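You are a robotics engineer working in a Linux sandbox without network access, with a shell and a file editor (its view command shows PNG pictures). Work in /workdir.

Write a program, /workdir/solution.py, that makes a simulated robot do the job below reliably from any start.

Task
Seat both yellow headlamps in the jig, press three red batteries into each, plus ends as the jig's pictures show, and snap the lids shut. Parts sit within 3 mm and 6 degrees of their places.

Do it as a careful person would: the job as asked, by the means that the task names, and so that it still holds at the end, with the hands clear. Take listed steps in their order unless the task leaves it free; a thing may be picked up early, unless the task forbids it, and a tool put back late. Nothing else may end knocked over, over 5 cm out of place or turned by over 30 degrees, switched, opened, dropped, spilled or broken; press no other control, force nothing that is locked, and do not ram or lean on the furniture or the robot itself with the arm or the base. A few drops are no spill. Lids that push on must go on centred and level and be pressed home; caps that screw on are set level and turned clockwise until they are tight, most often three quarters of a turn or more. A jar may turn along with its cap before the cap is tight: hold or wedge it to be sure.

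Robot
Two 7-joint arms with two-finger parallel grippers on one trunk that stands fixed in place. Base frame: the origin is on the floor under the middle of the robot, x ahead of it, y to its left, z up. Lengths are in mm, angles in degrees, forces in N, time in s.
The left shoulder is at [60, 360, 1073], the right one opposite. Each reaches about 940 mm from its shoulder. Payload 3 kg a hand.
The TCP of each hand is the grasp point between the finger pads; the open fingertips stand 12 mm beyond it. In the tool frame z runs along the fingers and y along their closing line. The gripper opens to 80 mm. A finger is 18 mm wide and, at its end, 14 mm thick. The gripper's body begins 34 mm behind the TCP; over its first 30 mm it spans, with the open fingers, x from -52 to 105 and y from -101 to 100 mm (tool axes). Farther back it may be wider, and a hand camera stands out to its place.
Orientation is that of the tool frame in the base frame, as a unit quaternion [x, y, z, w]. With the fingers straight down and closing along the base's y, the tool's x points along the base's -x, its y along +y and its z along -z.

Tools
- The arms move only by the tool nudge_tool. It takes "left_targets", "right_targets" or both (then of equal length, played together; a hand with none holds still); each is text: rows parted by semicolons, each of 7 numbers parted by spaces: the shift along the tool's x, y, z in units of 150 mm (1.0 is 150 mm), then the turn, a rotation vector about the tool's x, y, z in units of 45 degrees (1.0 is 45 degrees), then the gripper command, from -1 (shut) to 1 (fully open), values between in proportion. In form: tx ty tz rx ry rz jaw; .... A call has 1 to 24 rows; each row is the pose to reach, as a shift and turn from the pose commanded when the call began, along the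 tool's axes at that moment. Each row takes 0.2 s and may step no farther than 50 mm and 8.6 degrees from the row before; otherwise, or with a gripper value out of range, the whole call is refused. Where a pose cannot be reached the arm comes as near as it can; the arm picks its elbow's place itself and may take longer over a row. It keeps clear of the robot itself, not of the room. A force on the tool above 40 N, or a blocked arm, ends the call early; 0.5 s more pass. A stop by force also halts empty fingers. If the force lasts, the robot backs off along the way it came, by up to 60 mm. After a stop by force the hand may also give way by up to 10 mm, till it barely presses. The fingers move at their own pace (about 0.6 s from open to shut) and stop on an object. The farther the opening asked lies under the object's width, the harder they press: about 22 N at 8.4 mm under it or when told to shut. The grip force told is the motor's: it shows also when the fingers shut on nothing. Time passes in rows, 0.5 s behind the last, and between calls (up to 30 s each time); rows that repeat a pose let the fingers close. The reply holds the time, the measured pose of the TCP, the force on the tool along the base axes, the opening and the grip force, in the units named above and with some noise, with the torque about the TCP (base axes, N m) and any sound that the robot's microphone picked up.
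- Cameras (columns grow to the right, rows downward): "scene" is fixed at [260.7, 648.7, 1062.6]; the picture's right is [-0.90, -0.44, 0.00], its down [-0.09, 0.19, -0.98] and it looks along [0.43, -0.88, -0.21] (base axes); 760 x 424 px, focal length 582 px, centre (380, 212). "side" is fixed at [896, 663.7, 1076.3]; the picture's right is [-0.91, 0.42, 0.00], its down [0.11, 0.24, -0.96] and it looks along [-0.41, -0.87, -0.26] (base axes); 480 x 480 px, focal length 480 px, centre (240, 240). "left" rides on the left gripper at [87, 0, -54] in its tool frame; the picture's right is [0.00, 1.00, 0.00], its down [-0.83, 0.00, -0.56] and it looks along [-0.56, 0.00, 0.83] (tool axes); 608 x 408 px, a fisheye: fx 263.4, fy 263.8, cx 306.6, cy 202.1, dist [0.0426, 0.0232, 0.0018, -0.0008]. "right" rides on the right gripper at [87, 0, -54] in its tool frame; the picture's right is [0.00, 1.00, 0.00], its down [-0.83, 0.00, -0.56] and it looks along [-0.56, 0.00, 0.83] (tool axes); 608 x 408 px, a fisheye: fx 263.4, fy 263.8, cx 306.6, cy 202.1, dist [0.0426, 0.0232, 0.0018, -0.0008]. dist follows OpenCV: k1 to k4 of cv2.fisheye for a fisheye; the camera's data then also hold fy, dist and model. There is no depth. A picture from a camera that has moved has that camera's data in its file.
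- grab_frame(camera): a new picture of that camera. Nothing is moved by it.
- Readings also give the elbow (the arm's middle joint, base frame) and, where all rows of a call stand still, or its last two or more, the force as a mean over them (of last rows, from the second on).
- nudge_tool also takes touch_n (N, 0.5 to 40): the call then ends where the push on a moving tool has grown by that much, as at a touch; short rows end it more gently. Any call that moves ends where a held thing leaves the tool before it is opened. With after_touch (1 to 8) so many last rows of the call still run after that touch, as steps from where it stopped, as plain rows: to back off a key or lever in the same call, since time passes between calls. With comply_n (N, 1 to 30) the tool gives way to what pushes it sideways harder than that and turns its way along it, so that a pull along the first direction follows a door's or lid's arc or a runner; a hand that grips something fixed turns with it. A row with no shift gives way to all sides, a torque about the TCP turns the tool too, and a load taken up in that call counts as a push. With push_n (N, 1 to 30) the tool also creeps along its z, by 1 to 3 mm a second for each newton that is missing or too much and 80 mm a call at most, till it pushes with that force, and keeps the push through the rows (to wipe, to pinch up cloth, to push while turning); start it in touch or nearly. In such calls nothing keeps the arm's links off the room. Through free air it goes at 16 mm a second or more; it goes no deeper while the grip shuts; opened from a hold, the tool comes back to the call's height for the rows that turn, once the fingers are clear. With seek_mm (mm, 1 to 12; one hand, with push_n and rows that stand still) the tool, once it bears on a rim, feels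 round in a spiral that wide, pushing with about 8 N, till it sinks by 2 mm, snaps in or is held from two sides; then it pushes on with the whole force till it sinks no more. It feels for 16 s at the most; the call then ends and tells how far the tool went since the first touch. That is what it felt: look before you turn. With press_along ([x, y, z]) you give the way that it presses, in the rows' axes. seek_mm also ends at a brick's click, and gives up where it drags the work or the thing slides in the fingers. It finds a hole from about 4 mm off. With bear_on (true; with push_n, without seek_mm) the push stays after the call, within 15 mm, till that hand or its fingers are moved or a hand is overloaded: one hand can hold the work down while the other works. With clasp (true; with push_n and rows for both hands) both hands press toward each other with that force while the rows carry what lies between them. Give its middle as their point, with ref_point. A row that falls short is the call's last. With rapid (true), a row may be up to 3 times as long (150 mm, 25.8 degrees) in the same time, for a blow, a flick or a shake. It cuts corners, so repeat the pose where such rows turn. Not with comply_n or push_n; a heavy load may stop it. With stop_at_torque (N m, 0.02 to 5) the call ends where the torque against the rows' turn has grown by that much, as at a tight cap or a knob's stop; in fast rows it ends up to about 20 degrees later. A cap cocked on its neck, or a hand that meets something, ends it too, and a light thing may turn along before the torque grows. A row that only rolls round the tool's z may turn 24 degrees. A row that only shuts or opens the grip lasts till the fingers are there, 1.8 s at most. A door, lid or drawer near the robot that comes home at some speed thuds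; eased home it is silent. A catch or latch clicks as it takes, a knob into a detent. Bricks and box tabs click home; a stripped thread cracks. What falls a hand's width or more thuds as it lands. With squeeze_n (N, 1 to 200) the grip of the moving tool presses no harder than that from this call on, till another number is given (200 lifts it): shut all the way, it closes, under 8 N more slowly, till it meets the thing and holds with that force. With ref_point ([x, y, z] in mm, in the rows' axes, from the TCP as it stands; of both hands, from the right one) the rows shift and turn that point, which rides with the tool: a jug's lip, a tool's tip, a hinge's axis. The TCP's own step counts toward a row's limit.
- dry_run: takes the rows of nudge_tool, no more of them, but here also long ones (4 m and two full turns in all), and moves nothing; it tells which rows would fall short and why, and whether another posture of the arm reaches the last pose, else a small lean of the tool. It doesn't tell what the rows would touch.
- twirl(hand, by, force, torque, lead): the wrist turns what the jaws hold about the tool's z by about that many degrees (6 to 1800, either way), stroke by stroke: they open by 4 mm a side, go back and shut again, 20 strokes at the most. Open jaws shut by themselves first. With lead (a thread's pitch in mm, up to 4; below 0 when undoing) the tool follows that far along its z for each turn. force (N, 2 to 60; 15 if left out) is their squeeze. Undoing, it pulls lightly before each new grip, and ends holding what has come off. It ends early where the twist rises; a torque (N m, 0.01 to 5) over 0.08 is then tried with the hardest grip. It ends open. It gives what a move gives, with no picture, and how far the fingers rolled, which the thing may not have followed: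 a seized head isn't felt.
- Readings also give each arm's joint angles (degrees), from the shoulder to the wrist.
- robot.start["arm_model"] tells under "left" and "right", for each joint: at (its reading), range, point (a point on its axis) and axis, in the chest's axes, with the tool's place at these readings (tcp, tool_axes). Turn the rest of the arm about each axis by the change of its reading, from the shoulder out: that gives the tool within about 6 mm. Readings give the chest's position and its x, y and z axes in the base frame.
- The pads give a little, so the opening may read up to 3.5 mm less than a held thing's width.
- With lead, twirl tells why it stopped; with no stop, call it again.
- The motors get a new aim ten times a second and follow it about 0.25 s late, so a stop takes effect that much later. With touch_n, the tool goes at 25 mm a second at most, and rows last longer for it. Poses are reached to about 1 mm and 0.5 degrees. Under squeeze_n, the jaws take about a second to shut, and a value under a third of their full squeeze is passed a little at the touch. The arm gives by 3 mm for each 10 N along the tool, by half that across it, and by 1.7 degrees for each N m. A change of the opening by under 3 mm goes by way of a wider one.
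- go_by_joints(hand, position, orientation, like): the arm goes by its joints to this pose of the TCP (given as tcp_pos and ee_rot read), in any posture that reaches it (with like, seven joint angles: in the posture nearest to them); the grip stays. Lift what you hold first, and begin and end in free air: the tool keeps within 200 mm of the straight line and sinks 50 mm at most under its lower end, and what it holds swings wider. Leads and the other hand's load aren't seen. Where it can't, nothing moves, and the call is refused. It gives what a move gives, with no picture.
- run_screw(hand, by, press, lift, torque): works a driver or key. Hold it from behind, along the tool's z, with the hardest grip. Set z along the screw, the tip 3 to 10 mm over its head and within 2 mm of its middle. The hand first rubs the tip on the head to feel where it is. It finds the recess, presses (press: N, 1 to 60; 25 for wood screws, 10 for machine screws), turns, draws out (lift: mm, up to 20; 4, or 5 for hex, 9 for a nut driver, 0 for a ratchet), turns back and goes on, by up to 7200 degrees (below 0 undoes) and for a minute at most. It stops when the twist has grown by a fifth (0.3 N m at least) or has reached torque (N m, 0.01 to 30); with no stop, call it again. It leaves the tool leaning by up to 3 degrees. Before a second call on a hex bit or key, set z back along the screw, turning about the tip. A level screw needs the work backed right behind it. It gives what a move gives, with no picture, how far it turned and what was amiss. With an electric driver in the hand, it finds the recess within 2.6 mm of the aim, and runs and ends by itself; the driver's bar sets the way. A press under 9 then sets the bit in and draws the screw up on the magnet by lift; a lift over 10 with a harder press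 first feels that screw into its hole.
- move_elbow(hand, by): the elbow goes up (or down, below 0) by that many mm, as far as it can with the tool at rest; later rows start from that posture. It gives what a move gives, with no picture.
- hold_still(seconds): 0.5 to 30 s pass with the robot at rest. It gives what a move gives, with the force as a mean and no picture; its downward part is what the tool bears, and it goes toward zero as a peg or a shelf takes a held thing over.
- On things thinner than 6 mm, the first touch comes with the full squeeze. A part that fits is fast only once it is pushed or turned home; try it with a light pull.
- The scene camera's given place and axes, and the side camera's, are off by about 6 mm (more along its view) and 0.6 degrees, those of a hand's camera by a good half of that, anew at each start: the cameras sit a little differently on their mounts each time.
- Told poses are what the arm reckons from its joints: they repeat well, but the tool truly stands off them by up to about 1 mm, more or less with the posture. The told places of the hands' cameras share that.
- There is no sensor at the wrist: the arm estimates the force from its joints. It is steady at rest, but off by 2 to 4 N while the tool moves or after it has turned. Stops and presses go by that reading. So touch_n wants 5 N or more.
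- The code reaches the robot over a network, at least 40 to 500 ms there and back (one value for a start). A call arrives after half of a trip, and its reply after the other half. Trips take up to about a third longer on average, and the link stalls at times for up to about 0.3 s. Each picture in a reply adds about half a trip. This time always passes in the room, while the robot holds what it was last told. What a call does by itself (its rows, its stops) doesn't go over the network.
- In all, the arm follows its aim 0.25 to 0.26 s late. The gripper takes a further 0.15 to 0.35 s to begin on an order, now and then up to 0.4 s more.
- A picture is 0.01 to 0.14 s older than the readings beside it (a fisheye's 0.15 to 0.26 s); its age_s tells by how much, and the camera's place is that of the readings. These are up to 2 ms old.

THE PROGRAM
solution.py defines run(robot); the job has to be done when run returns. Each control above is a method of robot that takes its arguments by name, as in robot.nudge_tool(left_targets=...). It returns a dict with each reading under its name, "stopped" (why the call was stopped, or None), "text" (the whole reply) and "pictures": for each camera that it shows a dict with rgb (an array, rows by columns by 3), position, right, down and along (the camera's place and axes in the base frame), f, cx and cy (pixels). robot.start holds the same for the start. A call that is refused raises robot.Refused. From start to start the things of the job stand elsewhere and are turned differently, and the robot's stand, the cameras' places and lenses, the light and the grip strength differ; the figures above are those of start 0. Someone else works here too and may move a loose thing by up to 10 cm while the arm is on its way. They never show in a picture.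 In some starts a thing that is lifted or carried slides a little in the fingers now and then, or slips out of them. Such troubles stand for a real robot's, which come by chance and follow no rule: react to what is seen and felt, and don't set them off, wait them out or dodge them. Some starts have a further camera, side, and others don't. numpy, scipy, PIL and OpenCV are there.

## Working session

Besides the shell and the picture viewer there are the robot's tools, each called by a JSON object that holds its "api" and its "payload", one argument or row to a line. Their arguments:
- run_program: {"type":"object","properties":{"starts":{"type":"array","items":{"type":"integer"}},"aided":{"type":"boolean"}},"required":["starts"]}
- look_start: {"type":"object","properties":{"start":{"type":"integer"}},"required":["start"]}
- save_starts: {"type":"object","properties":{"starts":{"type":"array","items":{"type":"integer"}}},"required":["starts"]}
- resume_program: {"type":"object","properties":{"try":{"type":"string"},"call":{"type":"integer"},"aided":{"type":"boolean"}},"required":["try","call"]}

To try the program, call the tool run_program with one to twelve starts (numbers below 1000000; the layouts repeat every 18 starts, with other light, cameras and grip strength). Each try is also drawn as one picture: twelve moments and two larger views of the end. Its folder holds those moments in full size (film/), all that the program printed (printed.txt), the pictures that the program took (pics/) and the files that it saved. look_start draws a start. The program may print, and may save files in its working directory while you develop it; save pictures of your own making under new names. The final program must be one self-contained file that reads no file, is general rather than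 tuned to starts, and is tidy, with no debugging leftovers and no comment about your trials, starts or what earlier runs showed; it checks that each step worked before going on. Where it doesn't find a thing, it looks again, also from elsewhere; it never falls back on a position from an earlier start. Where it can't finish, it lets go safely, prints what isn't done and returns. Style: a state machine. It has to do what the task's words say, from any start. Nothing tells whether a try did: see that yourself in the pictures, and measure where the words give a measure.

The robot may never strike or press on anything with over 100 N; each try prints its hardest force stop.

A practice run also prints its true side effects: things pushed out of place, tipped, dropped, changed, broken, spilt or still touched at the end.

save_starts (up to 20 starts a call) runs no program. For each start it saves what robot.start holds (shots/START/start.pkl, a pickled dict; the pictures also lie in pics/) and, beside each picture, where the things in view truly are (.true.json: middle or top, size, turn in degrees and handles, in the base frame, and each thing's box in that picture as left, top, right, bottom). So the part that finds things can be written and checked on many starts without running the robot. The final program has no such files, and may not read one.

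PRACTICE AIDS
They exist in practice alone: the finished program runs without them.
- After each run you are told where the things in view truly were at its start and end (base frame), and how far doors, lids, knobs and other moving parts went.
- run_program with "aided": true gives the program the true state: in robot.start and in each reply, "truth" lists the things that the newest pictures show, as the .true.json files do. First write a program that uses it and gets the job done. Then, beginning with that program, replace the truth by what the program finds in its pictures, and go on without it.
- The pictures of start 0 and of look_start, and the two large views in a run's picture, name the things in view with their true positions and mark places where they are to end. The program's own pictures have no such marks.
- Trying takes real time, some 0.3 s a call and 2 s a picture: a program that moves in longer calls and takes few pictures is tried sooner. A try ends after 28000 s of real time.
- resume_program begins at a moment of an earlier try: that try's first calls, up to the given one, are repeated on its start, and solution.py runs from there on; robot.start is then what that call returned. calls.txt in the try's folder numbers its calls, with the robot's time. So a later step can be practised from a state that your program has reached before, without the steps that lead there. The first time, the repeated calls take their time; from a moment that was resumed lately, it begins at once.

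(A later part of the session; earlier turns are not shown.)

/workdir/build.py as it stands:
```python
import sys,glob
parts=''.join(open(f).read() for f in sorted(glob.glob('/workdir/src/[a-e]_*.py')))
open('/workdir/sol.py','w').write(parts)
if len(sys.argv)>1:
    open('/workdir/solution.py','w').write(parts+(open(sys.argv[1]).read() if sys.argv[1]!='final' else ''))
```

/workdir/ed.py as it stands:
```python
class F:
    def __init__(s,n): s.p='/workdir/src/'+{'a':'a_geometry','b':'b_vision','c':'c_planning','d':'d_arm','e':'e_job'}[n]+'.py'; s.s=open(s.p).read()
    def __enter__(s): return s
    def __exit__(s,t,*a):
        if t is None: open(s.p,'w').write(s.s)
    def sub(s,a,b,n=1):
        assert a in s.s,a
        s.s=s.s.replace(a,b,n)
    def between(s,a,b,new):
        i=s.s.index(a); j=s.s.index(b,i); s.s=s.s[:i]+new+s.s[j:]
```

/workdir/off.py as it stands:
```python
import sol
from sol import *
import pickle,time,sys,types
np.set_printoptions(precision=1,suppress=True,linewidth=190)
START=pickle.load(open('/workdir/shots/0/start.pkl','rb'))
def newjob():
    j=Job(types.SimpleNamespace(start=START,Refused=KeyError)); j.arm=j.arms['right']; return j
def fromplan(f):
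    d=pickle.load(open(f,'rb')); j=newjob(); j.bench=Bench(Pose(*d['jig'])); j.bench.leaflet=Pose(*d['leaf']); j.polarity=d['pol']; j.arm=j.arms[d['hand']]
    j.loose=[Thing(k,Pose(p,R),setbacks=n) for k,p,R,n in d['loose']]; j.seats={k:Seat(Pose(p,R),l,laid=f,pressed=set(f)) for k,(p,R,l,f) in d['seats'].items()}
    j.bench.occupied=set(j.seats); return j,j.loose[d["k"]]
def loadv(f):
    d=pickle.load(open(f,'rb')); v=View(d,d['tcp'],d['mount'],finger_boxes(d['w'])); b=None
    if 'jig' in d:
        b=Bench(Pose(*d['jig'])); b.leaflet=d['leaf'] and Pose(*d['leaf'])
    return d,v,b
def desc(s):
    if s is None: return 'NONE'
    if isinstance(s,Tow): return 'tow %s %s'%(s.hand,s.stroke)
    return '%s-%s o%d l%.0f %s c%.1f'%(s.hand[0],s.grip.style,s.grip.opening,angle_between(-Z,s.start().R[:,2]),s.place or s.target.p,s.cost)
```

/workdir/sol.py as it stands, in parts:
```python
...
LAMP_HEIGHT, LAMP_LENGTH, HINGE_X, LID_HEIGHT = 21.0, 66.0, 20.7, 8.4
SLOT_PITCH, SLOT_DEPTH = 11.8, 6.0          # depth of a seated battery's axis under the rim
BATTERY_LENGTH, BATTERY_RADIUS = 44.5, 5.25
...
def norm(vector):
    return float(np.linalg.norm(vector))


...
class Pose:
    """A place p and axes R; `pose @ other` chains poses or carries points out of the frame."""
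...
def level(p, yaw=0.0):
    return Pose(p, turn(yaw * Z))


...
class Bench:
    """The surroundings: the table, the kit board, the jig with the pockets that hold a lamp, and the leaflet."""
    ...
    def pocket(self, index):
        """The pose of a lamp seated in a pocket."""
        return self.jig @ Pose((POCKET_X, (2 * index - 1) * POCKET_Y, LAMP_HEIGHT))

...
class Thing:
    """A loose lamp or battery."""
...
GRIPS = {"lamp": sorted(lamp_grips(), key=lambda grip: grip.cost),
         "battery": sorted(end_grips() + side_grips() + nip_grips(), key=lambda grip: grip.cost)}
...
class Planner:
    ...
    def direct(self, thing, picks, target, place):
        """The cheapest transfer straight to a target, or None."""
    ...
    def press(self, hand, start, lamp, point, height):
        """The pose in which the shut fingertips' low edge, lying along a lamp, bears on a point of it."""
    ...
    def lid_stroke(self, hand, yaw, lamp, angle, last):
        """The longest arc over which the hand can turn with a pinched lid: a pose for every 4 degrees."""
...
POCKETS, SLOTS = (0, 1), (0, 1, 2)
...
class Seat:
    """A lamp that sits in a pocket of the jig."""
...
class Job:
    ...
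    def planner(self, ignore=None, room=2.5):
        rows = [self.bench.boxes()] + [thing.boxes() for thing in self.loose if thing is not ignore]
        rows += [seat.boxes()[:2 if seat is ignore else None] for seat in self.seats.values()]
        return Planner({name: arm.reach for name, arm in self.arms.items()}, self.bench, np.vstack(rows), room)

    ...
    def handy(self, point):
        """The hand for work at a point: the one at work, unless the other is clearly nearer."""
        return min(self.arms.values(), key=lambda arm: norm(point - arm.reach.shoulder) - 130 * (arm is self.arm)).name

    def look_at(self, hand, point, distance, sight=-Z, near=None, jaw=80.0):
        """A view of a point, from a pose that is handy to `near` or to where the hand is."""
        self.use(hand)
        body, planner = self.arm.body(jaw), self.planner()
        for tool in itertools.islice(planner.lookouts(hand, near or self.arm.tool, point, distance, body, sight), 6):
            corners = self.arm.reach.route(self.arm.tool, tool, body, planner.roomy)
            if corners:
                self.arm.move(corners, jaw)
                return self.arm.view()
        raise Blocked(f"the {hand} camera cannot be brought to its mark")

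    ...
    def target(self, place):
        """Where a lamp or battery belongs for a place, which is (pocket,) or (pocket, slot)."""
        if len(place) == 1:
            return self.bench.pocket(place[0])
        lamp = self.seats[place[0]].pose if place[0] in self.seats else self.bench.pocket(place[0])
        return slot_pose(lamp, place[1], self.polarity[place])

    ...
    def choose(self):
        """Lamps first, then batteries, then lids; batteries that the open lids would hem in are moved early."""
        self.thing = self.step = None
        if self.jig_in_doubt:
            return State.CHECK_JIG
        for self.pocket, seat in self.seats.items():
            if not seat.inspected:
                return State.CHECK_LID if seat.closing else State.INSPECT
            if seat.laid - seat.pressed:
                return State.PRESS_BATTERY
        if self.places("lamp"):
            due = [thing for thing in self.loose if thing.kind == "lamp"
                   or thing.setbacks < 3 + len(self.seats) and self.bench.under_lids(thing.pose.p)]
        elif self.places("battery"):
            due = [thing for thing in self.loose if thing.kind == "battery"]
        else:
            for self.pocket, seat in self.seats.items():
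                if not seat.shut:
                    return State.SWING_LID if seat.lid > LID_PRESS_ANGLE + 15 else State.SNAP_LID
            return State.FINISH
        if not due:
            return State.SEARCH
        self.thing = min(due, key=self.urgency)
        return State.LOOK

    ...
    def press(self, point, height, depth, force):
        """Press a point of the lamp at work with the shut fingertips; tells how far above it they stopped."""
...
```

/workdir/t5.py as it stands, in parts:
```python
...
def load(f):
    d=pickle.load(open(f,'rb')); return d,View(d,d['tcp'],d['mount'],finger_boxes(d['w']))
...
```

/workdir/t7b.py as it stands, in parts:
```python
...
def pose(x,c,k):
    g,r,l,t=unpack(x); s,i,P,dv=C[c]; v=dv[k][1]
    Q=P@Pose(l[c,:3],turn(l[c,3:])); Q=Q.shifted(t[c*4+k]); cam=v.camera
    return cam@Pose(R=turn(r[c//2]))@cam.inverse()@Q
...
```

```bash
cd /workdir && cat > t52.py <<'EOF'
from ed import *
with F('e') as f:
    f.sub('''            for self.pocket, seat in self.seats.items():
                if not seat.shut:
''','''            for self.pocket, seat in sorted(self.seats.items(), key=lambda item: -self.remoteness(item[1].pose.p)):
                if not seat.shut:
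''')
    f.sub('''        """Lamps first, then batteries, then lids; batteries that the open lids would hem in are moved early."""
''','''        """Lamps first, then batteries, then lids; batteries that the open lids would hem in are moved early.
        The remoter lid comes first: the hand needs the room over the other lamp to get at it."""
''')
    f.sub('''    def look_at(self''','''    def remoteness(self, point):
        return min(norm(point - arm.reach.shoulder) for arm in self.arms.values())

    def look_at(self''')
EOF
python t52.py; python build.py; awk 'length>120' sol.py; cat > t53.py <<'EOF'
from off import *
from multiprocessing import Pool
L=pickle.load(open('tmp/layouts.pkl','rb')); C=pickle.load(open('tmp/leaflets.pkl','rb'))
TRUE_LEAF={0:(952,-63,-91),2:(1023,-96,-92),14:(1004,70,-93),17:(944,29,-89)}
def lay(s):
    rng=np.random.default_rng(s)
    tj=np.array([t for t in L[s] if t['name']=='lamp jig'][0]['centre'])*[1,1,0]+[0,0,767]
    leaf=Pose(np.r_[C[s][2][0][:2],744],C[s][2][1])@Pose((-4,0,0))
    if s in TRUE_LEAF: x,y,a=TRUE_LEAF[s]; leaf=level((x,y,740),a+90)@Pose((-100.5,0,4))
    worst=[];bad=[]
    for _ in range(40 if s==9 else 6):
        j=newjob(); j.bench=Bench(level(tj+rng.normal(size=3)*1.5,rng.normal()*.5)); j.bench.leaflet=leaf@Pose(np.r_[rng.normal(size=2)*3,0])
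        j.seats={k:Seat(j.bench.pocket(k)@level(np.r_[rng.normal(size=2)*1.5,0],rng.normal()*.7)) for k in (0,1)}
        j.polarity={(p,k):(1,-1,1)[k] for p in (0,1) for k in (0,1,2)}
        for p,seat in j.seats.items():
            pl=j.planner(ignore=seat)
            for k in SLOTS:
                point=np.array([(k-1)*SLOT_PITCH-1.5,-8*j.polarity[p,k],BATTERY_RADIUS-SLOT_DEPTH])
                if all(pl.press(h,a.tool,seat.pose,point,14)[1] is None for h,a in j.arms.items()): bad.append(('press',p,k))
                th=Thing('battery',Pose()); picks=[(g.cost,h,g) for g in GRIPS['battery'] if g.style=='ends' and g.cost<3 for h in j.arms]
                if not j.planner().direct(th,picks,j.target((p,k)),(p,k)): bad.append(('lay',p,k))
        for p,seat in sorted(j.seats.items(),key=lambda i:-j.remoteness(i[1].pose.p)):
            pl=j.planner(ignore=seat)
            hand,yaw=max([(h,y) for h in j.arms for y in (180,0)],key=lambda w:len(pl.lid_stroke(*w,seat.pose,180,32))+1.5*(w[0]==j.handy(seat.pose.p)))
            a=180;ns=[]
            while a>38:
                n=len(pl.lid_stroke(hand,yaw,seat.pose,a,32)); ns.append(n)
                if n<3: bad.append(('lid',p,a)); break
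                a-=4*(n-1)
            worst.append(ns[0])
            if all(pl.press(h,arm.tool,seat.pose,np.array([-12,0,LID_HEIGHT]),30)[1] is None for h,arm in j.arms.items()): bad.append(('snap',p))
            seat.lid=0
    return s,tj,min(worst),bad
if __name__=='__main__':
    with Pool(2) as P:
        for r in P.map(lay,range(18),1): print(r)
EOF
time OMP_NUM_THREADS=1 OPENBLAS_NUM_THREADS=1 python t53.py | cut -c1-300
```

```text
(0, array([718., -80., 767.]), 11, [])
(1, array([718., 120., 767.]), 11, [])
(2, array([768., -30., 767.]), 9, [])
(3, array([718.,  20., 767.]), 11, [])
(4, array([718.,  20., 767.]), 11, [])
(5, array([718.,  20., 767.]), 11, [])
(6, array([717.,  20., 767.]), 11, [])
(7, array([718., -80., 767.]), 11, [])
(8, array([718., -30., 767.]), 11, [])
(9, array([818.,  70., 767.]), 5, [])
(10, array([717.,  70., 767.]), 11, [])
(11, array([767., -30., 767.]), 9, [])
(12, array([718.,  20., 767.]), 11, [])
(13, array([718.,  70., 767.]), 11, [])
(14, array([768.,  70., 767.]), 9, [])
(15, array([718., -80., 767.]), 11, [])
(16, array([718.,  20., 767.]), 11, [])
(17, array([718.,  20., 767.]), 11, [])
real	1m45.094s
user	3m24.774s
sys	0m0.093s
```

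```bash
cd /workdir && python build.py final && cp solution.py final_v6.py && rm -rf src_v6 && cp -r src src_v6 && python -c "print([(s,s%18) for s in (61209,36064,38009,52202,54004,72126,90559,108059,126210,144103,162249,180322,198359)])"
```

```text
[(61209, 9), (36064, 10), (38009, 11), (52202, 2), (54004, 4), (72126, 0), (90559, 1), (108059, 5), (126210, 12), (144103, 13), (162249, 15), (180322, 16), (198359, 17)]
```

{"api": "run_program", "payload": {
  "starts": [61209,36064,38009,52202,54004,72126,90559,108059,126210,144103,162249,180322]
}}

```text
start 61209: the program ran to its end; ended at 594 s after 264 calls; force stops 0; side effects: none; picture: runs/038_start61209/film.png
truly, at the start (base frame, mm): winter headlamp middle [668.0, 274.0, 750.0], turned 63.0 degrees; lithium battery middle [665.0, 77.0, 745.0], turned 48.0 degrees; lithium battery middle [786.0, -158.0, 756.0], turned -32.0 degrees; lithium battery middle [668.0, -176.0, 745.0], turned -67.0 degrees; winter headlamp middle [816.0, 253.0, 761.0], turned 27.0 degrees; lithium battery middle [763.0, -82.0, 756.0], turned 16.0 degrees; lithium battery middle [732.0, -50.0, 756.0], turned 6.0 degrees; lithium battery middle [667.0, -40.0, 745.0], turned 58.0 degrees; battery contact spring middle [646.0, 259.0, 757.0], slid to -0.0 (shut 0.0, open 3.0); headlamp button middle [649.0, 284.0, 749.0], slid to -0.0 (shut 0.0, open 2.0); battery contact spring middle [667.0, 248.0, 757.0], slid to -0.0 (shut 0.0, open 3.0); winter headlamp lid middle [704.0, 255.0, 757.0], turned to 180.0 degrees (shut 0.0, open 180.0); headlamp button middle [806.0, 272.0, 760.0], slid to -0.0 (shut 0.0, open 2.0); winter headlamp lid middle [835.0, 216.0, 768.0], turned to 180.0 degrees (shut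 0.0, open 180.0)
truly, at the end (base frame, mm): winter headlamp middle [835.0, 20.0, 777.0], turned 90.0 degrees; lithium battery middle [823.0, 119.0, 782.0], turned 90.0 degrees; lithium battery middle [823.0, 20.0, 782.0], turned 90.0 degrees; lithium battery middle [847.0, 20.0, 782.0], turned 90.0 degrees; winter headlamp middle [835.0, 118.0, 777.0], turned 90.0 degrees; lithium battery middle [848.0, 119.0, 782.0], turned 90.0 degrees; lithium battery middle [835.0, 117.0, 782.0], turned -90.0 degrees; lithium battery middle [835.0, 19.0, 782.0], turned -90.0 degrees; door middle [200.0, -622.0, 999.0], turned to 0.0 degrees (shut 0.0, open 100.0)
truly, parts that move: battery contact spring slides from 0 (shut) to 3 (open) mm: -0 at the start, -0 to 1.6 on the way, 1.4 at the end; headlamp button slides from 0 (shut) to 2 (open) mm: -0 at the start, -0 to -0 on the way, -0 at the end; winter headlamp lid turns from 0 (shut) to 180 (open) degrees: 180 at the start, 180 to 180 on the way, 180 at the end; winter headlamp lid turns from 0 (shut) to 180 (open) degrees: 180 at the start, 180 to 180 on the way, 180 at the end; door turns from 0 (shut) to 100 (open) degrees: 0 at the start, 0 to 0 on the way, 0 at the end; winter headlamp lid turns from 0 (shut) to 180 (open) degrees: 180 at the start, -0 to 180 on the way, -0 at the end; winter headlamp lid turns from 0 (shut) to 180 (open) degrees: 180 at the start, 180 to 180 on the way, 180 at the end; winter headlamp lid turns from 0 (shut) to 180 (open) degrees: 180 at the start, 180 to 180 on the way, 180 at the end
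A headlamp is seated.
A headlamp is seated.
A battery is pressed in.
A battery is pressed in.
A battery is pressed in.
A battery is pressed in.
A battery is moved to a handier spot.
A battery is pressed in.
A battery is pressed in.
A lid is snapped shut.
A lid is snapped shut.
Both headlamps are loaded and shut.

start 36064: the program ran to its end; ended at 600 s after 275 calls; force stops 0; side effects: none; picture: runs/038_start36064/film.png
truly, at the start (base frame, mm): winter headlamp middle [642.0, 307.0, 759.0], turned -93.0 degrees; lithium battery middle [592.0, 107.0, 745.0], turned -118.0 degrees; lithium battery middle [801.0, -213.0, 745.0], turned 3.0 degrees; lithium battery middle [718.0, -182.0, 756.0], turned 2.0 degrees; winter headlamp middle [637.0, 208.0, 762.0], turned -3.0 degrees; lithium battery middle [704.0, -104.0, 756.0], turned 69.0 degrees; lithium battery middle [568.0, -120.0, 745.0], turned 93.0 degrees; lithium battery middle [598.0, -2.0, 745.0], turned -142.0 degrees; winter headlamp lid middle [601.0, 312.0, 765.0], turned to 180.0 degrees (shut 0.0, open 180.0); winter headlamp lid middle [635.0, 167.0, 768.0], turned to 180.0 degrees (shut 0.0, open 180.0); headlamp button middle [638.0, 229.0, 760.0], slid to -0.0 (shut 0.0, open 2.0); headlamp button middle [664.0, 306.0, 758.0], slid to -0.0 (shut 0.0, open 2.0); lamp jig middle [717.0, 70.0, 762.0], turned -90.0 degrees; lamp kit board middle [725.0, 50.0, 751.0], turned -90.0 degrees
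truly, at the end (base frame, mm): winter headlamp middle [736.0, 119.0, 777.0], turned 90.0 degrees; lithium battery middle [735.0, 19.0, 782.0], turned -90.0 degrees; lithium battery middle [748.0, 120.0, 783.0], turned 90.0 degrees; lithium battery middle [724.0, 120.0, 782.0], turned 90.0 degrees; winter headlamp middle [735.0, 19.0, 777.0], turned 90.0 degrees; lithium battery middle [723.0, 20.0, 782.0], turned 90.0 degrees; lithium battery middle [736.0, 119.0, 782.0], turned -90.0 degrees; lithium battery middle [747.0, 20.0, 782.0], turned 90.0 degrees; headlamp button middle [715.0, 119.0, 776.0], slid to -0.0 (shut 0.0, open 2.0); winter headlamp lid middle [735.0, 119.0, 792.0], turned to -0.0 degrees (shut 0.0, open 180.0); door middle [100.0, -622.0, 999.0], turned to 0.0 degrees (shut 0.0, open 100.0)
truly, parts that move: winter headlamp lid turns from 0 (shut) to 180 (open) degrees: 180 at the start, 180 to 180 on the way, 180 at the end; winter headlamp lid turns from 0 (shut) to 180 (open) degrees: 180 at the start, 179.6 to 180 on the way, 179.6 at the end; headlamp button slides from 0 (shut) to 2 (open) mm: -0 at the start, -0 to -0 on the way, -0 at the end; door turns from 0 (shut) to 100 (open) degrees: 0 at the start, 0 to 0 on the way, 0 at the end; winter headlamp lid turns from 0 (shut) to 180 (open) degrees: 180 at the start, -0 to 180 on the way, -0 at the end; battery contact spring slides from 0 (shut) to 3 (open) mm: -0 at the start, -0 to 1.6 on the way, 1.4 at the end; winter headlamp lid turns from 0 (shut) to 180 (open) degrees: 179.6 at the start, 179.6 to 179.6 on the way, 179.6 at the end; winter headlamp lid turns from 0 (shut) to 180 (open) degrees: 180 at the start, 180 to 180 on the way, 180 at the end
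A headlamp is seated.
A headlamp is seated.
A battery is pressed in.
A battery is moved to a handier spot.
A battery is pressed in.
A battery is moved to a handier spot.
A battery is pressed in.
A battery is pressed in.
A battery is pressed in.
A battery is pressed in.
A lid is snapped shut.
A lid is snapped shut.
Both headlamps are loaded and shut.

start 38009: the program ran to its end; ended at 734 s after 338 calls; force stops 0; side effects: none; picture: runs/038_start38009/film.png
truly, at the start (base frame, mm): winter headlamp middle [625.0, -59.0, 750.0], turned 14.0 degrees; lithium battery middle [879.0, -142.0, 756.0], turned -105.0 degrees; lithium battery middle [640.0, 48.0, 745.0], turned 142.0 degrees; lithium battery middle [782.0, 132.0, 756.0], turned -96.0 degrees; winter headlamp middle [835.0, 238.0, 750.0], turned -120.0 degrees; lithium battery middle [748.0, -266.0, 756.0], turned -151.0 degrees; lithium battery middle [642.0, -246.0, 745.0], turned -164.0 degrees; lithium battery middle [793.0, -155.0, 756.0], turned 178.0 degrees; winter headlamp lid middle [635.0, -99.0, 757.0], turned to 180.0 degrees (shut 0.0, open 180.0); headlamp button middle [620.0, -38.0, 749.0], slid to -0.0 (shut 0.0, open 2.0); winter headlamp lid middle [800.0, 259.0, 757.0], turned to 180.0 degrees (shut 0.0, open 180.0); lamp kit board middle [775.0, -50.0, 751.0], turned -90.0 degrees; lamp jig middle [767.0, -30.0, 762.0], turned -90.0 degrees
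truly, at the end (base frame, mm): winter headlamp middle [785.0, -79.0, 777.0], turned 90.0 degrees; lithium battery middle [797.0, -78.0, 782.0], turned 90.0 degrees; lithium battery middle [785.0, -80.0, 782.0], turned -90.0 degrees; lithium battery middle [773.0, 20.0, 782.0], turned 90.0 degrees; winter headlamp middle [785.0, 19.0, 777.0], turned 90.0 degrees; lithium battery middle [786.0, 19.0, 782.0], turned -90.0 degrees; lithium battery middle [798.0, 20.0, 782.0], turned 90.0 degrees; lithium battery middle [773.0, -78.0, 782.0], turned 90.0 degrees
truly, parts that move: winter headlamp lid turns from 0 (shut) to 180 (open) degrees: 180 at the start, 180 to 180 on the way, 180 at the end; headlamp button slides from 0 (shut) to 2 (open) mm: -0 at the start, -0 to -0 on the way, -0 at the end; winter headlamp lid turns from 0 (shut) to 180 (open) degrees: 180 at the start, 180 to 180 on the way, 180 at the end; battery contact spring slides from 0 (shut) to 3 (open) mm: -0 at the start, -0 to 1.6 on the way, 1.4 at the end; winter headlamp lid turns from 0 (shut) to 180 (open) degrees: 180 at the start, -0 to 180 on the way, 30.6 at the end; winter headlamp lid turns from 0 (shut) to 180 (open) degrees: 180 at the start, 180 to 180 on the way, 180 at the end; winter headlamp lid turns from 0 (shut) to 180 (open) degrees: 180 at the start, 180 to 180 on the way, 180 at the end; winter headlamp lid turns from 0 (shut) to 180 (open) degrees: 180 at the start, 180 to 180 on the way, 180 at the end
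A battery is moved to a handier spot.
A headlamp is seated.
A lamp is moved to a handier spot.
A headlamp is seated.
A battery is moved to a handier spot.
A battery is pressed in.
A battery is moved to a handier spot.
A battery is pressed in.
A battery is pressed in.
A battery is moved to a handier spot.
A battery is pressed in.
A battery is pressed in.
A battery is moved to a handier spot.
A battery is pressed in.
A lid is snapped shut.
A lid is snapped shut.
Both headlamps are loaded and shut.

start 52202: the program ran to its end; ended at 682 s after 353 calls; force stops 0; side effects: none; picture: runs/038_start52202/film.png
truly, at the start (base frame, mm): winter headlamp middle [804.0, 209.0, 759.0], turned 142.0 degrees; lithium battery middle [756.0, -260.0, 756.0], turned -105.0 degrees; lithium battery middle [914.0, -275.0, 745.0], turned -92.0 degrees; lithium battery middle [624.0, -29.0, 745.0], turned -95.0 degrees; winter headlamp middle [682.0, 224.0, 756.0], turned 164.0 degrees; lithium battery middle [652.0, -155.0, 745.0], turned -105.0 degrees; lithium battery middle [857.0, -1.0, 756.0], turned -93.0 degrees; lithium battery middle [799.0, -323.0, 745.0], turned 143.0 degrees; headlamp button middle [676.0, 204.0, 761.0], slid to -0.0 (shut 0.0, open 2.0); battery contact spring middle [708.0, 230.0, 758.0], slid to -0.0 (shut 0.0, open 3.0); winter headlamp lid middle [694.0, 263.0, 750.0], turned to 179.7 degrees (shut 0.0, open 180.0); lamp jig middle [768.0, -30.0, 762.0], turned -90.0 degrees; lamp kit board middle [775.0, -50.0, 751.0], turned -90.0 degrees; headlamp button middle [791.0, 193.0, 762.0], slid to -0.0 (shut 0.0, open 2.0); winter headlamp lid middle [831.0, 242.0, 755.0], turned to 180.0 degrees (shut 0.0, open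 180.0)
truly, at the end (base frame, mm): winter headlamp middle [786.0, 20.0, 777.0], turned 90.0 degrees; lithium battery middle [774.0, -79.0, 782.0], turned 90.0 degrees; lithium battery middle [798.0, 21.0, 782.0], turned 90.0 degrees; lithium battery middle [785.0, -81.0, 782.0], turned -90.0 degrees; winter headlamp middle [785.0, -80.0, 777.0], turned 90.0 degrees; lithium battery middle [797.0, -79.0, 782.0], turned 90.0 degrees; lithium battery middle [786.0, 19.0, 782.0], turned -90.0 degrees; lithium battery middle [774.0, 21.0, 782.0], turned 90.0 degrees
truly, parts that move: headlamp button slides from 0 (shut) to 2 (open) mm: -0 at the start, -0 to -0 on the way, -0 at the end; battery contact spring slides from 0 (shut) to 3 (open) mm: -0 at the start, -0 to 1.6 on the way, 1.4 at the end; winter headlamp lid turns from 0 (shut) to 180 (open) degrees: 179.7 at the start, 179.7 to 179.7 on the way, 179.7 at the end; winter headlamp lid turns from 0 (shut) to 180 (open) degrees: 180 at the start, 180 to 180 on the way, 180 at the end; winter headlamp lid turns from 0 (shut) to 180 (open) degrees: 179.7 at the start, -0 to 180 on the way, 30.5 at the end; winter headlamp lid turns from 0 (shut) to 180 (open) degrees: 180 at the start, 180 to 180 on the way, 180 at the end; winter headlamp lid turns from 0 (shut) to 180 (open) degrees: 180 at the start, 30.2 to 180 on the way, 30.2 at the end; winter headlamp lid turns from 0 (shut) to 180 (open) degrees: 179.7 at the start, 179.7 to 179.7 on the way, 179.7 at the end
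A battery is moved to a handier spot.
A headlamp is seated.
A headlamp is seated.
A battery is pressed in.
A battery is moved to a handier spot.
A battery is pressed in.
A battery is pressed in.
A battery is pressed in.
Setback in LOOK: no arm can get at the battery
A battery is moved to a handier spot.
A battery is pressed in.
Drawing a battery clear of its neighbours.
Drawing a battery clear of its neighbours.
Drawing a battery clear of its neighbours.
Drawing a battery clear of its neighbours.
Drawing a battery clear of its neighbours.
Drawing a battery clear of its neighbours.
A battery is pressed in.
A lid is snapped shut.
A lid is snapped shut.
Both headlamps are loaded and shut.

start 54004: the program ran to its end; ended at 516 s after 253 calls; force stops 0; side effects: none; picture: runs/038_start54004/film.png
truly, at the start (base frame, mm): winter headlamp middle [644.0, 279.0, 756.0], turned 63.0 degrees; lithium battery middle [661.0, -298.0, 745.0], turned -28.0 degrees; lithium battery middle [563.0, 53.0, 745.0], turned -176.0 degrees; lithium battery middle [600.0, -120.0, 745.0], turned 82.0 degrees; winter headlamp middle [823.0, 258.0, 759.0], turned -159.0 degrees; lithium battery middle [705.0, -159.0, 756.0], turned 142.0 degrees; lithium battery middle [601.0, -266.0, 745.0], turned -51.0 degrees; lithium battery middle [623.0, -175.0, 756.0], turned 53.0 degrees; headlamp button middle [625.0, 289.0, 755.0], slid to -0.0 (shut 0.0, open 2.0); winter headlamp lid middle [682.0, 262.0, 763.0], turned to 180.0 degrees (shut 0.0, open 180.0); lamp jig middle [718.0, 20.0, 762.0], turned -90.0 degrees; lamp kit board middle [725.0, 0.0, 751.0], turned -90.0 degrees; winter headlamp lid middle [807.0, 296.0, 752.0], turned to 179.7 degrees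 (shut 0.0, open 180.0); headlamp button middle [831.0, 239.0, 764.0], slid to -0.0 (shut 0.0, open 2.0)
truly, at the end (base frame, mm): winter headlamp middle [736.0, 70.0, 777.0], turned 90.0 degrees; lithium battery middle [748.0, 71.0, 782.0], turned 90.0 degrees; lithium battery middle [736.0, -31.0, 782.0], turned -90.0 degrees; lithium battery middle [748.0, -30.0, 782.0], turned 90.0 degrees; winter headlamp middle [736.0, -30.0, 777.0], turned 90.0 degrees; lithium battery middle [724.0, -30.0, 782.0], turned 90.0 degrees; lithium battery middle [724.0, 71.0, 782.0], turned 90.0 degrees; lithium battery middle [736.0, 70.0, 782.0], turned -90.0 degrees
truly, parts that move: headlamp button slides from 0 (shut) to 2 (open) mm: -0 at the start, -0 to -0 on the way, -0 at the end; winter headlamp lid turns from 0 (shut) to 180 (open) degrees: 180 at the start, 180 to 180 on the way, 180 at the end; winter headlamp lid turns from 0 (shut) to 180 (open) degrees: 179.7 at the start, 179.7 to 179.7 on the way, 179.7 at the end; winter headlamp lid turns from 0 (shut) to 180 (open) degrees: 180 at the start, -0 to 180 on the way, -0 at the end; battery contact spring slides from 0 (shut) to 3 (open) mm: -0 at the start, -0 to 1.6 on the way, 1.4 at the end; winter headlamp lid turns from 0 (shut) to 180 (open) degrees: 179.5 at the start, 179.5 to 179.5 on the way, 179.5 at the end; winter headlamp lid turns from 0 (shut) to 180 (open) degrees: 179.5 at the start, 179.5 to 179.5 on the way, 179.5 at the end; winter headlamp lid turns from 0 (shut) to 180 (open) degrees: 179.9 at the start, 179.9 to 180 on the way, 180 at the end
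A headlamp is seated.
A headlamp is seated.
A battery is pressed in.
A battery is moved to a handier spot.
A battery is pressed in.
A battery is pressed in.
A battery is pressed in.
A battery is pressed in.
A battery is pressed in.
A lid is snapped shut.
A lid is snapped shut.
Both headlamps are loaded and shut.

start 72126: the program ran to its end; ended at 580 s after 278 calls; force stops 0; side effects: none; picture: runs/038_start72126/film.png
truly, at the start (base frame, mm): winter headlamp middle [568.0, 119.0, 750.0], turned 82.0 degrees; lithium battery middle [723.0, -392.0, 745.0], turned -98.0 degrees; lithium battery middle [568.0, -316.0, 745.0], turned 91.0 degrees; lithium battery middle [814.0, -192.0, 756.0], turned 16.0 degrees; winter headlamp middle [783.0, 120.0, 761.0], turned -159.0 degrees; lithium battery middle [581.0, -92.0, 745.0], turned 155.0 degrees; lithium battery middle [871.0, -311.0, 745.0], turned 83.0 degrees; lithium battery middle [650.0, -260.0, 756.0], turned -170.0 degrees; battery contact spring middle [553.0, 98.0, 757.0], slid to -0.0 (shut 0.0, open 3.0); headlamp button middle [546.0, 122.0, 749.0], slid to -0.0 (shut 0.0, open 2.0); battery contact spring middle [576.0, 95.0, 757.0], slid to -0.0 (shut 0.0, open 3.0); winter headlamp lid middle [608.0, 113.0, 757.0], turned to 180.0 degrees (shut 0.0, open 180.0); winter headlamp lid middle [768.0, 158.0, 768.0], turned to 180.0 degrees (shut 0.0, open 180.0); lamp jig middle [718.0, -80.0, 762.0], turned -90.0 degrees; lamp kit board middle [725.0, -100.0, 751.0], turned -90.0 degrees
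truly, at the end (base frame, mm): winter headlamp middle [735.0, -130.0, 777.0], turned 90.0 degrees; lithium battery middle [747.0, -29.0, 782.0], turned 90.0 degrees; lithium battery middle [747.0, -129.0, 782.0], turned 90.0 degrees; lithium battery middle [724.0, -29.0, 782.0], turned 90.0 degrees; winter headlamp middle [736.0, -30.0, 777.0], turned 90.0 degrees; lithium battery middle [735.0, -30.0, 782.0], turned -90.0 degrees; lithium battery middle [723.0, -129.0, 782.0], turned 90.0 degrees; lithium battery middle [735.0, -130.0, 782.0], turned -90.0 degrees; battery contact spring middle [723.0, -154.0, 784.0], slid to 1.4 (shut 0.0, open 3.0); headlamp button middle [714.0, -130.0, 776.0], slid to -0.0 (shut 0.0, open 2.0); winter headlamp lid middle [735.0, -130.0, 792.0], turned to -0.0 degrees (shut 0.0, open 180.0); battery contact spring middle [747.0, -154.0, 784.0], slid to 1.4 (shut 0.0, open 3.0); battery contact spring middle [735.0, -105.0, 784.0], slid to 1.4 (shut 0.0, open 3.0)
truly, parts that move: battery contact spring slides from 0 (shut) to 3 (open) mm: -0 at the start, -0 to 1.6 on the way, 1.4 at the end; headlamp button slides from 0 (shut) to 2 (open) mm: -0 at the start, -0 to -0 on the way, -0 at the end; winter headlamp lid turns from 0 (shut) to 180 (open) degrees: 180 at the start, 180 to 180 on the way, 180 at the end; winter headlamp lid turns from 0 (shut) to 180 (open) degrees: 180 at the start, 180 to 180 on the way, 180 at the end; winter headlamp lid turns from 0 (shut) to 180 (open) degrees: 180 at the start, -0 to 180 on the way, -0 at the end; winter headlamp lid turns from 0 (shut) to 180 (open) degrees: 180 at the start, 180 to 180 on the way, 180 at the end; winter headlamp lid turns from 0 (shut) to 180 (open) degrees: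 180 at the start, 180 to 180 on the way, 180 at the end; winter headlamp lid turns from 0 (shut) to 180 (open) degrees: 180 at the start, 180 to 180 on the way, 180 at the end
A battery is moved to a handier spot.
A headlamp is seated.
A headlamp is seated.
A battery is pressed in.
A battery is pressed in.
A battery is pressed in.
A battery is moved to a handier spot.
A battery is pressed in.
A battery is pressed in.
A battery is pressed in.
A lid is snapped shut.
A lid is snapped shut.
Both headlamps are loaded and shut.

start 90559: the program ran to its end; ended at 699 s after 297 calls; force stops 0; side effects: none; picture: runs/038_start90559/film.png
truly, at the start (base frame, mm): winter headlamp middle [571.0, 156.0, 750.0], turned 50.0 degrees; lithium battery middle [799.0, 186.0, 756.0], turned 120.0 degrees; lithium battery middle [818.0, -189.0, 745.0], turned 149.0 degrees; lithium battery middle [817.0, 117.0, 756.0], turned 147.0 degrees; winter headlamp middle [635.0, 379.0, 751.0], turned -22.0 degrees; lithium battery middle [795.0, -140.0, 756.0], turned 138.0 degrees; lithium battery middle [591.0, -144.0, 745.0], turned 125.0 degrees; lithium battery middle [679.0, -187.0, 745.0], turned -141.0 degrees; headlamp button middle [554.0, 170.0, 749.0], slid to -0.0 (shut 0.0, open 2.0); winter headlamp lid middle [619.0, 341.0, 758.0], turned to 180.0 degrees (shut 0.0, open 180.0); winter headlamp lid middle [602.0, 130.0, 757.0], turned to 180.0 degrees (shut 0.0, open 180.0); battery contact spring middle [656.0, 371.0, 757.0], slid to -0.0 (shut 0.0, open 3.0); headlamp button middle [643.0, 399.0, 749.0], slid to -0.0 (shut 0.0, open 2.0); lamp jig middle [718.0, 120.0, 762.0], turned -90.0 degrees; lamp kit board middle [725.0, 100.0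, 751.0], turned -90.0 degrees
truly, at the end (base frame, mm): winter headlamp middle [736.0, 169.0, 777.0], turned 90.0 degrees; lithium battery middle [748.0, 72.0, 782.0], turned 91.0 degrees; lithium battery middle [724.0, 170.0, 782.0], turned 90.0 degrees; lithium battery middle [735.0, 70.0, 782.0], turned -89.0 degrees; winter headlamp middle [736.0, 71.0, 777.0], turned 91.0 degrees; lithium battery middle [723.0, 71.0, 782.0], turned 91.0 degrees; lithium battery middle [736.0, 169.0, 782.0], turned -90.0 degrees; lithium battery middle [748.0, 170.0, 782.0], turned 90.0 degrees; headlamp button middle [714.0, 169.0, 776.0], slid to -0.0 (shut 0.0, open 2.0); winter headlamp lid middle [735.0, 169.0, 792.0], turned to -0.0 degrees (shut 0.0, open 180.0); door middle [100.0, -572.0, 999.0], turned to 0.0 degrees (shut 0.0, open 100.0); lamp jig middle [718.0, 120.0, 762.0], turned -90.0 degrees
truly, parts that move: headlamp button slides from 0 (shut) to 2 (open) mm: -0 at the start, -0 to -0 on the way, -0 at the end; winter headlamp lid turns from 0 (shut) to 180 (open) degrees: 180 at the start, 180 to 180 on the way, 180 at the end; winter headlamp lid turns from 0 (shut) to 180 (open) degrees: 180 at the start, 180 to 180 on the way, 180 at the end; battery contact spring slides from 0 (shut) to 3 (open) mm: -0 at the start, -0 to 1.6 on the way, 1.4 at the end; door turns from 0 (shut) to 100 (open) degrees: 0 at the start, 0 to 0 on the way, 0 at the end; winter headlamp lid turns from 0 (shut) to 180 (open) degrees: 180 at the start, -0 to 180 on the way, -0 at the end; winter headlamp lid turns from 0 (shut) to 180 (open) degrees: 180 at the start, 180 to 180 on the way, 180 at the end; winter headlamp lid turns from 0 (shut) to 180 (open) degrees: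 180 at the start, 180 to 180 on the way, 180 at the end
A battery is moved to a handier spot.
A battery is moved to a handier spot.
A headlamp is seated.
A headlamp is seated.
A battery is pressed in.
A battery is moved to a handier spot.
A battery is pressed in.
A battery is pressed in.
A battery is pressed in.
A battery is pressed in.
A battery is pressed in.
A lid is snapped shut.
A lid is snapped shut.
Both headlamps are loaded and shut.

start 108059: the program ran to its end; ended at 570 s after 282 calls; force stops 0; side effects: none; picture: runs/038_start108059/film.png
truly, at the start (base frame, mm): winter headlamp middle [653.0, 227.0, 761.0], turned 116.0 degrees; lithium battery middle [580.0, 50.0, 745.0], turned 147.0 degrees; lithium battery middle [823.0, -212.0, 756.0], turned -98.0 degrees; lithium battery middle [702.0, -262.0, 745.0], turned 5.0 degrees; winter headlamp middle [792.0, 260.0, 758.0], turned 13.0 degrees; lithium battery middle [644.0, -272.0, 745.0], turned 1.0 degrees; lithium battery middle [621.0, -94.0, 756.0], turned 23.0 degrees; lithium battery middle [818.0, -19.0, 756.0], turned -166.0 degrees; battery contact spring middle [643.0, 248.0, 768.0], slid to -0.0 (shut 0.0, open 3.0); headlamp button middle [634.0, 218.0, 760.0], slid to -0.0 (shut 0.0, open 2.0); battery contact spring middle [653.0, 201.0, 768.0], slid to -0.0 (shut 0.0, open 3.0); lamp jig middle [718.0, 20.0, 762.0], turned -90.0 degrees; lamp kit board middle [725.0, 0.0, 751.0], turned -90.0 degrees; battery contact spring middle [674.0, 212.0, 768.0], slid to -0.0 (shut 0.0, open 3.0); winter headlamp lid middle [690.0, 245.0, 768.0], turned to 180.0 degrees (shut 0.0, open 180.0); winter headlamp lid middle [802.0, 225.0, 779.0], turned to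 180.0 degrees (shut 0.0, open 180.0)
truly, at the end (base frame, mm): winter headlamp middle [735.0, -29.0, 777.0], turned 90.0 degrees; lithium battery middle [735.0, 70.0, 782.0], turned -90.0 degrees; lithium battery middle [747.0, -28.0, 782.0], turned 90.0 degrees; lithium battery middle [724.0, 72.0, 782.0], turned 90.0 degrees; winter headlamp middle [736.0, 71.0, 777.0], turned 90.0 degrees; lithium battery middle [747.0, 72.0, 782.0], turned 90.0 degrees; lithium battery middle [735.0, -30.0, 782.0], turned -90.0 degrees; lithium battery middle [724.0, -28.0, 782.0], turned 90.0 degrees
truly, parts that move: battery contact spring slides from 0 (shut) to 3 (open) mm: -0 at the start, -0 to 1.6 on the way, 1.4 at the end; headlamp button slides from 0 (shut) to 2 (open) mm: -0 at the start, -0 to -0 on the way, -0 at the end; winter headlamp lid turns from 0 (shut) to 180 (open) degrees: 180 at the start, 180 to 180 on the way, 180 at the end; winter headlamp lid turns from 0 (shut) to 180 (open) degrees: 180 at the start, 180 to 180 on the way, 180 at the end; winter headlamp lid turns from 0 (shut) to 180 (open) degrees: 180 at the start, -0 to 180 on the way, -0 at the end; winter headlamp lid turns from 0 (shut) to 180 (open) degrees: 180 at the start, 180 to 180 on the way, 180 at the end; winter headlamp lid turns from 0 (shut) to 180 (open) degrees: 180 at the start, 180 to 180 on the way, 180 at the end; winter headlamp lid turns from 0 (shut) to 180 (open) degrees: 180 at the start, 180 to 180 on the way, 180 at the end
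A battery is moved to a handier spot.
A headlamp is seated.
A headlamp is seated.
A battery is pressed in.
A battery is pressed in.
Setback in PRESS_BATTERY: the battery stands 5 mm proud of its slot
A battery is pressed in.
A battery is pressed in.
Drawing a battery clear of its neighbours.
A battery is pressed in.
A battery is pressed in.
A lid is snapped shut.
A lid is snapped shut.
Both headlamps are loaded and shut.

start 126210: the program ran to its end; ended at 612 s after 316 calls; force stops 0; side effects: none; picture: runs/038_start126210/film.png
truly, at the start (base frame, mm): winter headlamp middle [630.0, 189.0, 761.0], turned -89.0 degrees; lithium battery middle [610.0, -191.0, 752.0], turned 166.0 degrees; lithium battery middle [631.0, -138.0, 756.0], turned 30.0 degrees; lithium battery middle [768.0, -108.0, 756.0], turned 21.0 degrees; winter headlamp middle [758.0, 287.0, 750.0], turned 148.0 degrees; lithium battery middle [815.0, 82.0, 756.0], turned 54.0 degrees; lithium battery middle [603.0, -69.0, 745.0], turned -56.0 degrees; lithium battery middle [799.0, -276.0, 745.0], turned 167.0 degrees; winter headlamp lid middle [589.0, 189.0, 768.0], turned to 180.0 degrees (shut 0.0, open 180.0); lamp jig middle [718.0, 20.0, 762.0], turned -90.0 degrees; lamp kit board middle [725.0, 0.0, 751.0], turned -90.0 degrees; headlamp button middle [747.0, 268.0, 749.0], slid to -0.0 (shut 0.0, open 2.0); winter headlamp lid middle [779.0, 322.0, 757.0], turned to 180.0 degrees (shut 0.0, open 180.0); headlamp leaflet middle [970.0, -75.0, 873.0], turned -92.0 degrees
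truly, at the end (base frame, mm): winter headlamp middle [735.0, -30.0, 777.0], turned 89.0 degrees; lithium battery middle [724.0, 70.0, 782.0], turned 90.0 degrees; lithium battery middle [747.0, -29.0, 782.0], turned 89.0 degrees; lithium battery middle [736.0, 68.0, 782.0], turned -90.0 degrees; winter headlamp middle [736.0, 69.0, 777.0], turned 90.0 degrees; lithium battery middle [736.0, -31.0, 782.0], turned -91.0 degrees; lithium battery middle [723.0, -29.0, 782.0], turned 89.0 degrees; lithium battery middle [748.0, 70.0, 782.0], turned 90.0 degrees
truly, parts that move: winter headlamp lid turns from 0 (shut) to 180 (open) degrees: 180 at the start, 180 to 180 on the way, 180 at the end; headlamp button slides from 0 (shut) to 2 (open) mm: -0 at the start, -0 to -0 on the way, -0 at the end; winter headlamp lid turns from 0 (shut) to 180 (open) degrees: 180 at the start, 180 to 180 on the way, 180 at the end; battery contact spring slides from 0 (shut) to 3 (open) mm: -0 at the start, -0 to 1.6 on the way, 1.4 at the end; winter headlamp lid turns from 0 (shut) to 180 (open) degrees: 180 at the start, -0 to 180 on the way, -0 at the end; winter headlamp lid turns from 0 (shut) to 180 (open) degrees: 180 at the start, -0 to 180 on the way, -0 at the end; winter headlamp lid turns from 0 (shut) to 180 (open) degrees: 180 at the start, -0 to 180 on the way, -0 at the end; winter headlamp lid turns from 0 (shut) to 180 (open) degrees: 180 at the start, 180 to 180 on the way, 180 at the end
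A battery is moved to a handier spot.
A battery is moved to a handier spot.
A headlamp is seated.
A headlamp is seated.
A battery is pressed in.
A battery is moved to a handier spot.
A battery is pressed in.
A battery is moved to a handier spot.
A battery is pressed in.
A battery is pressed in.
A battery is moved to a handier spot.
A battery is pressed in.
A battery is pressed in.
A lid is snapped shut.
A lid is snapped shut.
Both headlamps are loaded and shut.

start 144103: the program ran to its end; ended at 687 s after 308 calls; force stops 0; side effects: none; picture: runs/038_start144103/film.png
truly, at the start (base frame, mm): winter headlamp middle [641.0, 298.0, 761.0], turned 69.0 degrees; lithium battery middle [755.0, -234.0, 745.0], turned -86.0 degrees; lithium battery middle [674.0, -248.0, 745.0], turned 125.0 degrees; lithium battery middle [833.0, -222.0, 745.0], turned -101.0 degrees; winter headlamp middle [778.0, 321.0, 756.0], turned -171.0 degrees; lithium battery middle [584.0, 25.0, 745.0], turned -154.0 degrees; lithium battery middle [621.0, 113.0, 756.0], turned 155.0 degrees; lithium battery middle [633.0, -162.0, 756.0], turned 165.0 degrees; headlamp button middle [621.0, 306.0, 760.0], slid to -0.0 (shut 0.0, open 2.0); winter headlamp lid middle [679.0, 283.0, 768.0], turned to 180.0 degrees (shut 0.0, open 180.0); lamp jig middle [718.0, 70.0, 762.0], turned -90.0 degrees; lamp kit board middle [725.0, 50.0, 751.0], turned -90.0 degrees; headlamp button middle [781.0, 300.0, 761.0], slid to -0.0 (shut 0.0, open 2.0); winter headlamp lid middle [771.0, 361.0, 750.0], turned to 179.1 degrees (shut 0.0, open 180.0)
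truly, at the end (base frame, mm): winter headlamp middle [736.0, 19.0, 777.0], turned 90.0 degrees; lithium battery middle [748.0, 122.0, 782.0], turned 90.0 degrees; winter headlamp middle [736.0, 121.0, 777.0], turned 90.0 degrees; lithium battery middle [724.0, 20.0, 782.0], turned 90.0 degrees; lithium battery middle [736.0, 18.0, 782.0], turned -90.0 degrees; lithium battery middle [748.0, 19.0, 782.0], turned 90.0 degrees; headlamp button middle [714.0, 121.0, 776.0], slid to -0.0 (shut 0.0, open 2.0); winter headlamp lid middle [735.0, 121.0, 792.0], turned to -0.0 degrees (shut 0.0, open 180.0); door middle [100.0, -622.0, 999.0], turned to 0.0 degrees (shut 0.0, open 100.0)
truly, parts that move: headlamp button slides from 0 (shut) to 2 (open) mm: -0 at the start, -0 to -0 on the way, -0 at the end; winter headlamp lid turns from 0 (shut) to 180 (open) degrees: 180 at the start, 180 to 180 on the way, 180 at the end; winter headlamp lid turns from 0 (shut) to 180 (open) degrees: 179.1 at the start, 179.1 to 179.1 on the way, 179.1 at the end; door turns from 0 (shut) to 100 (open) degrees: 0 at the start, 0 to 0 on the way, 0 at the end; brown carton back bottom flap turns from 90 (shut) to 0 (open) degrees: 0 at the start, 0 to 0 on the way, 0 at the end; winter headlamp lid turns from 0 (shut) to 180 (open) degrees: 180 at the start, -0 to 180 on the way, -0 at the end; battery contact spring slides from 0 (shut) to 3 (open) mm: -0 at the start, -0 to 1.7 on the way, 1.4 at the end; winter headlamp lid turns from 0 (shut) to 180 (open) degrees: 180 at the start, 180 to 180 on the way, 180 at the end
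A headlamp is seated.
A headlamp is seated.
A battery is pressed in.
A battery is moved to a handier spot.
A battery is pressed in.
A battery is moved to a handier spot.
A battery is pressed in.
A battery is moved to a handier spot.
A battery is pressed in.
A battery is pressed in.
A battery is pressed in.
A lid is snapped shut.
A lid is snapped shut.
Both headlamps are loaded and shut.

start 162249: the program ran to its end; ended at 554 s after 267 calls; force stops 0; side effects: none; picture: runs/038_start162249/film.png
truly, at the start (base frame, mm): winter headlamp middle [601.0, 137.0, 757.0], turned 63.0 degrees; lithium battery middle [684.0, -322.0, 756.0], turned -171.0 degrees; lithium battery middle [575.0, -247.0, 745.0], turned 177.0 degrees; lithium battery middle [589.0, -36.0, 745.0], turned 93.0 degrees; winter headlamp middle [796.0, 138.0, 761.0], turned 13.0 degrees; lithium battery middle [578.0, -119.0, 745.0], turned 71.0 degrees; lithium battery middle [627.0, -94.0, 756.0], turned -133.0 degrees; lithium battery middle [637.0, -311.0, 756.0], turned -104.0 degrees; winter headlamp lid middle [635.0, 118.0, 773.0], turned to 180.0 degrees (shut 0.0, open 180.0); headlamp button middle [583.0, 147.0, 750.0], slid to -0.0 (shut 0.0, open 2.0); headlamp button middle [791.0, 159.0, 760.0], slid to -0.0 (shut 0.0, open 2.0); lamp jig middle [718.0, -80.0, 762.0], turned -90.0 degrees; lamp kit board middle [725.0, -100.0, 751.0], turned -90.0 degrees; winter headlamp lid middle [805.0, 98.0, 768.0], turned to 180.0 degrees (shut 0.0, open 180.0)
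truly, at the end (base frame, mm): winter headlamp middle [736.0, -129.0, 777.0], turned 90.0 degrees; lithium battery middle [724.0, -28.0, 782.0], turned 90.0 degrees; lithium battery middle [736.0, -30.0, 782.0], turned -90.0 degrees; lithium battery middle [748.0, -128.0, 782.0], turned 90.0 degrees; winter headlamp middle [736.0, -29.0, 777.0], turned 90.0 degrees; lithium battery middle [723.0, -128.0, 782.0], turned 90.0 degrees; lithium battery middle [735.0, -130.0, 782.0], turned -90.0 degrees; lithium battery middle [747.0, -28.0, 782.0], turned 90.0 degrees; headlamp button middle [714.0, -129.0, 776.0], slid to -0.0 (shut 0.0, open 2.0); winter headlamp lid middle [735.0, -129.0, 792.0], turned to -0.0 degrees (shut 0.0, open 180.0)
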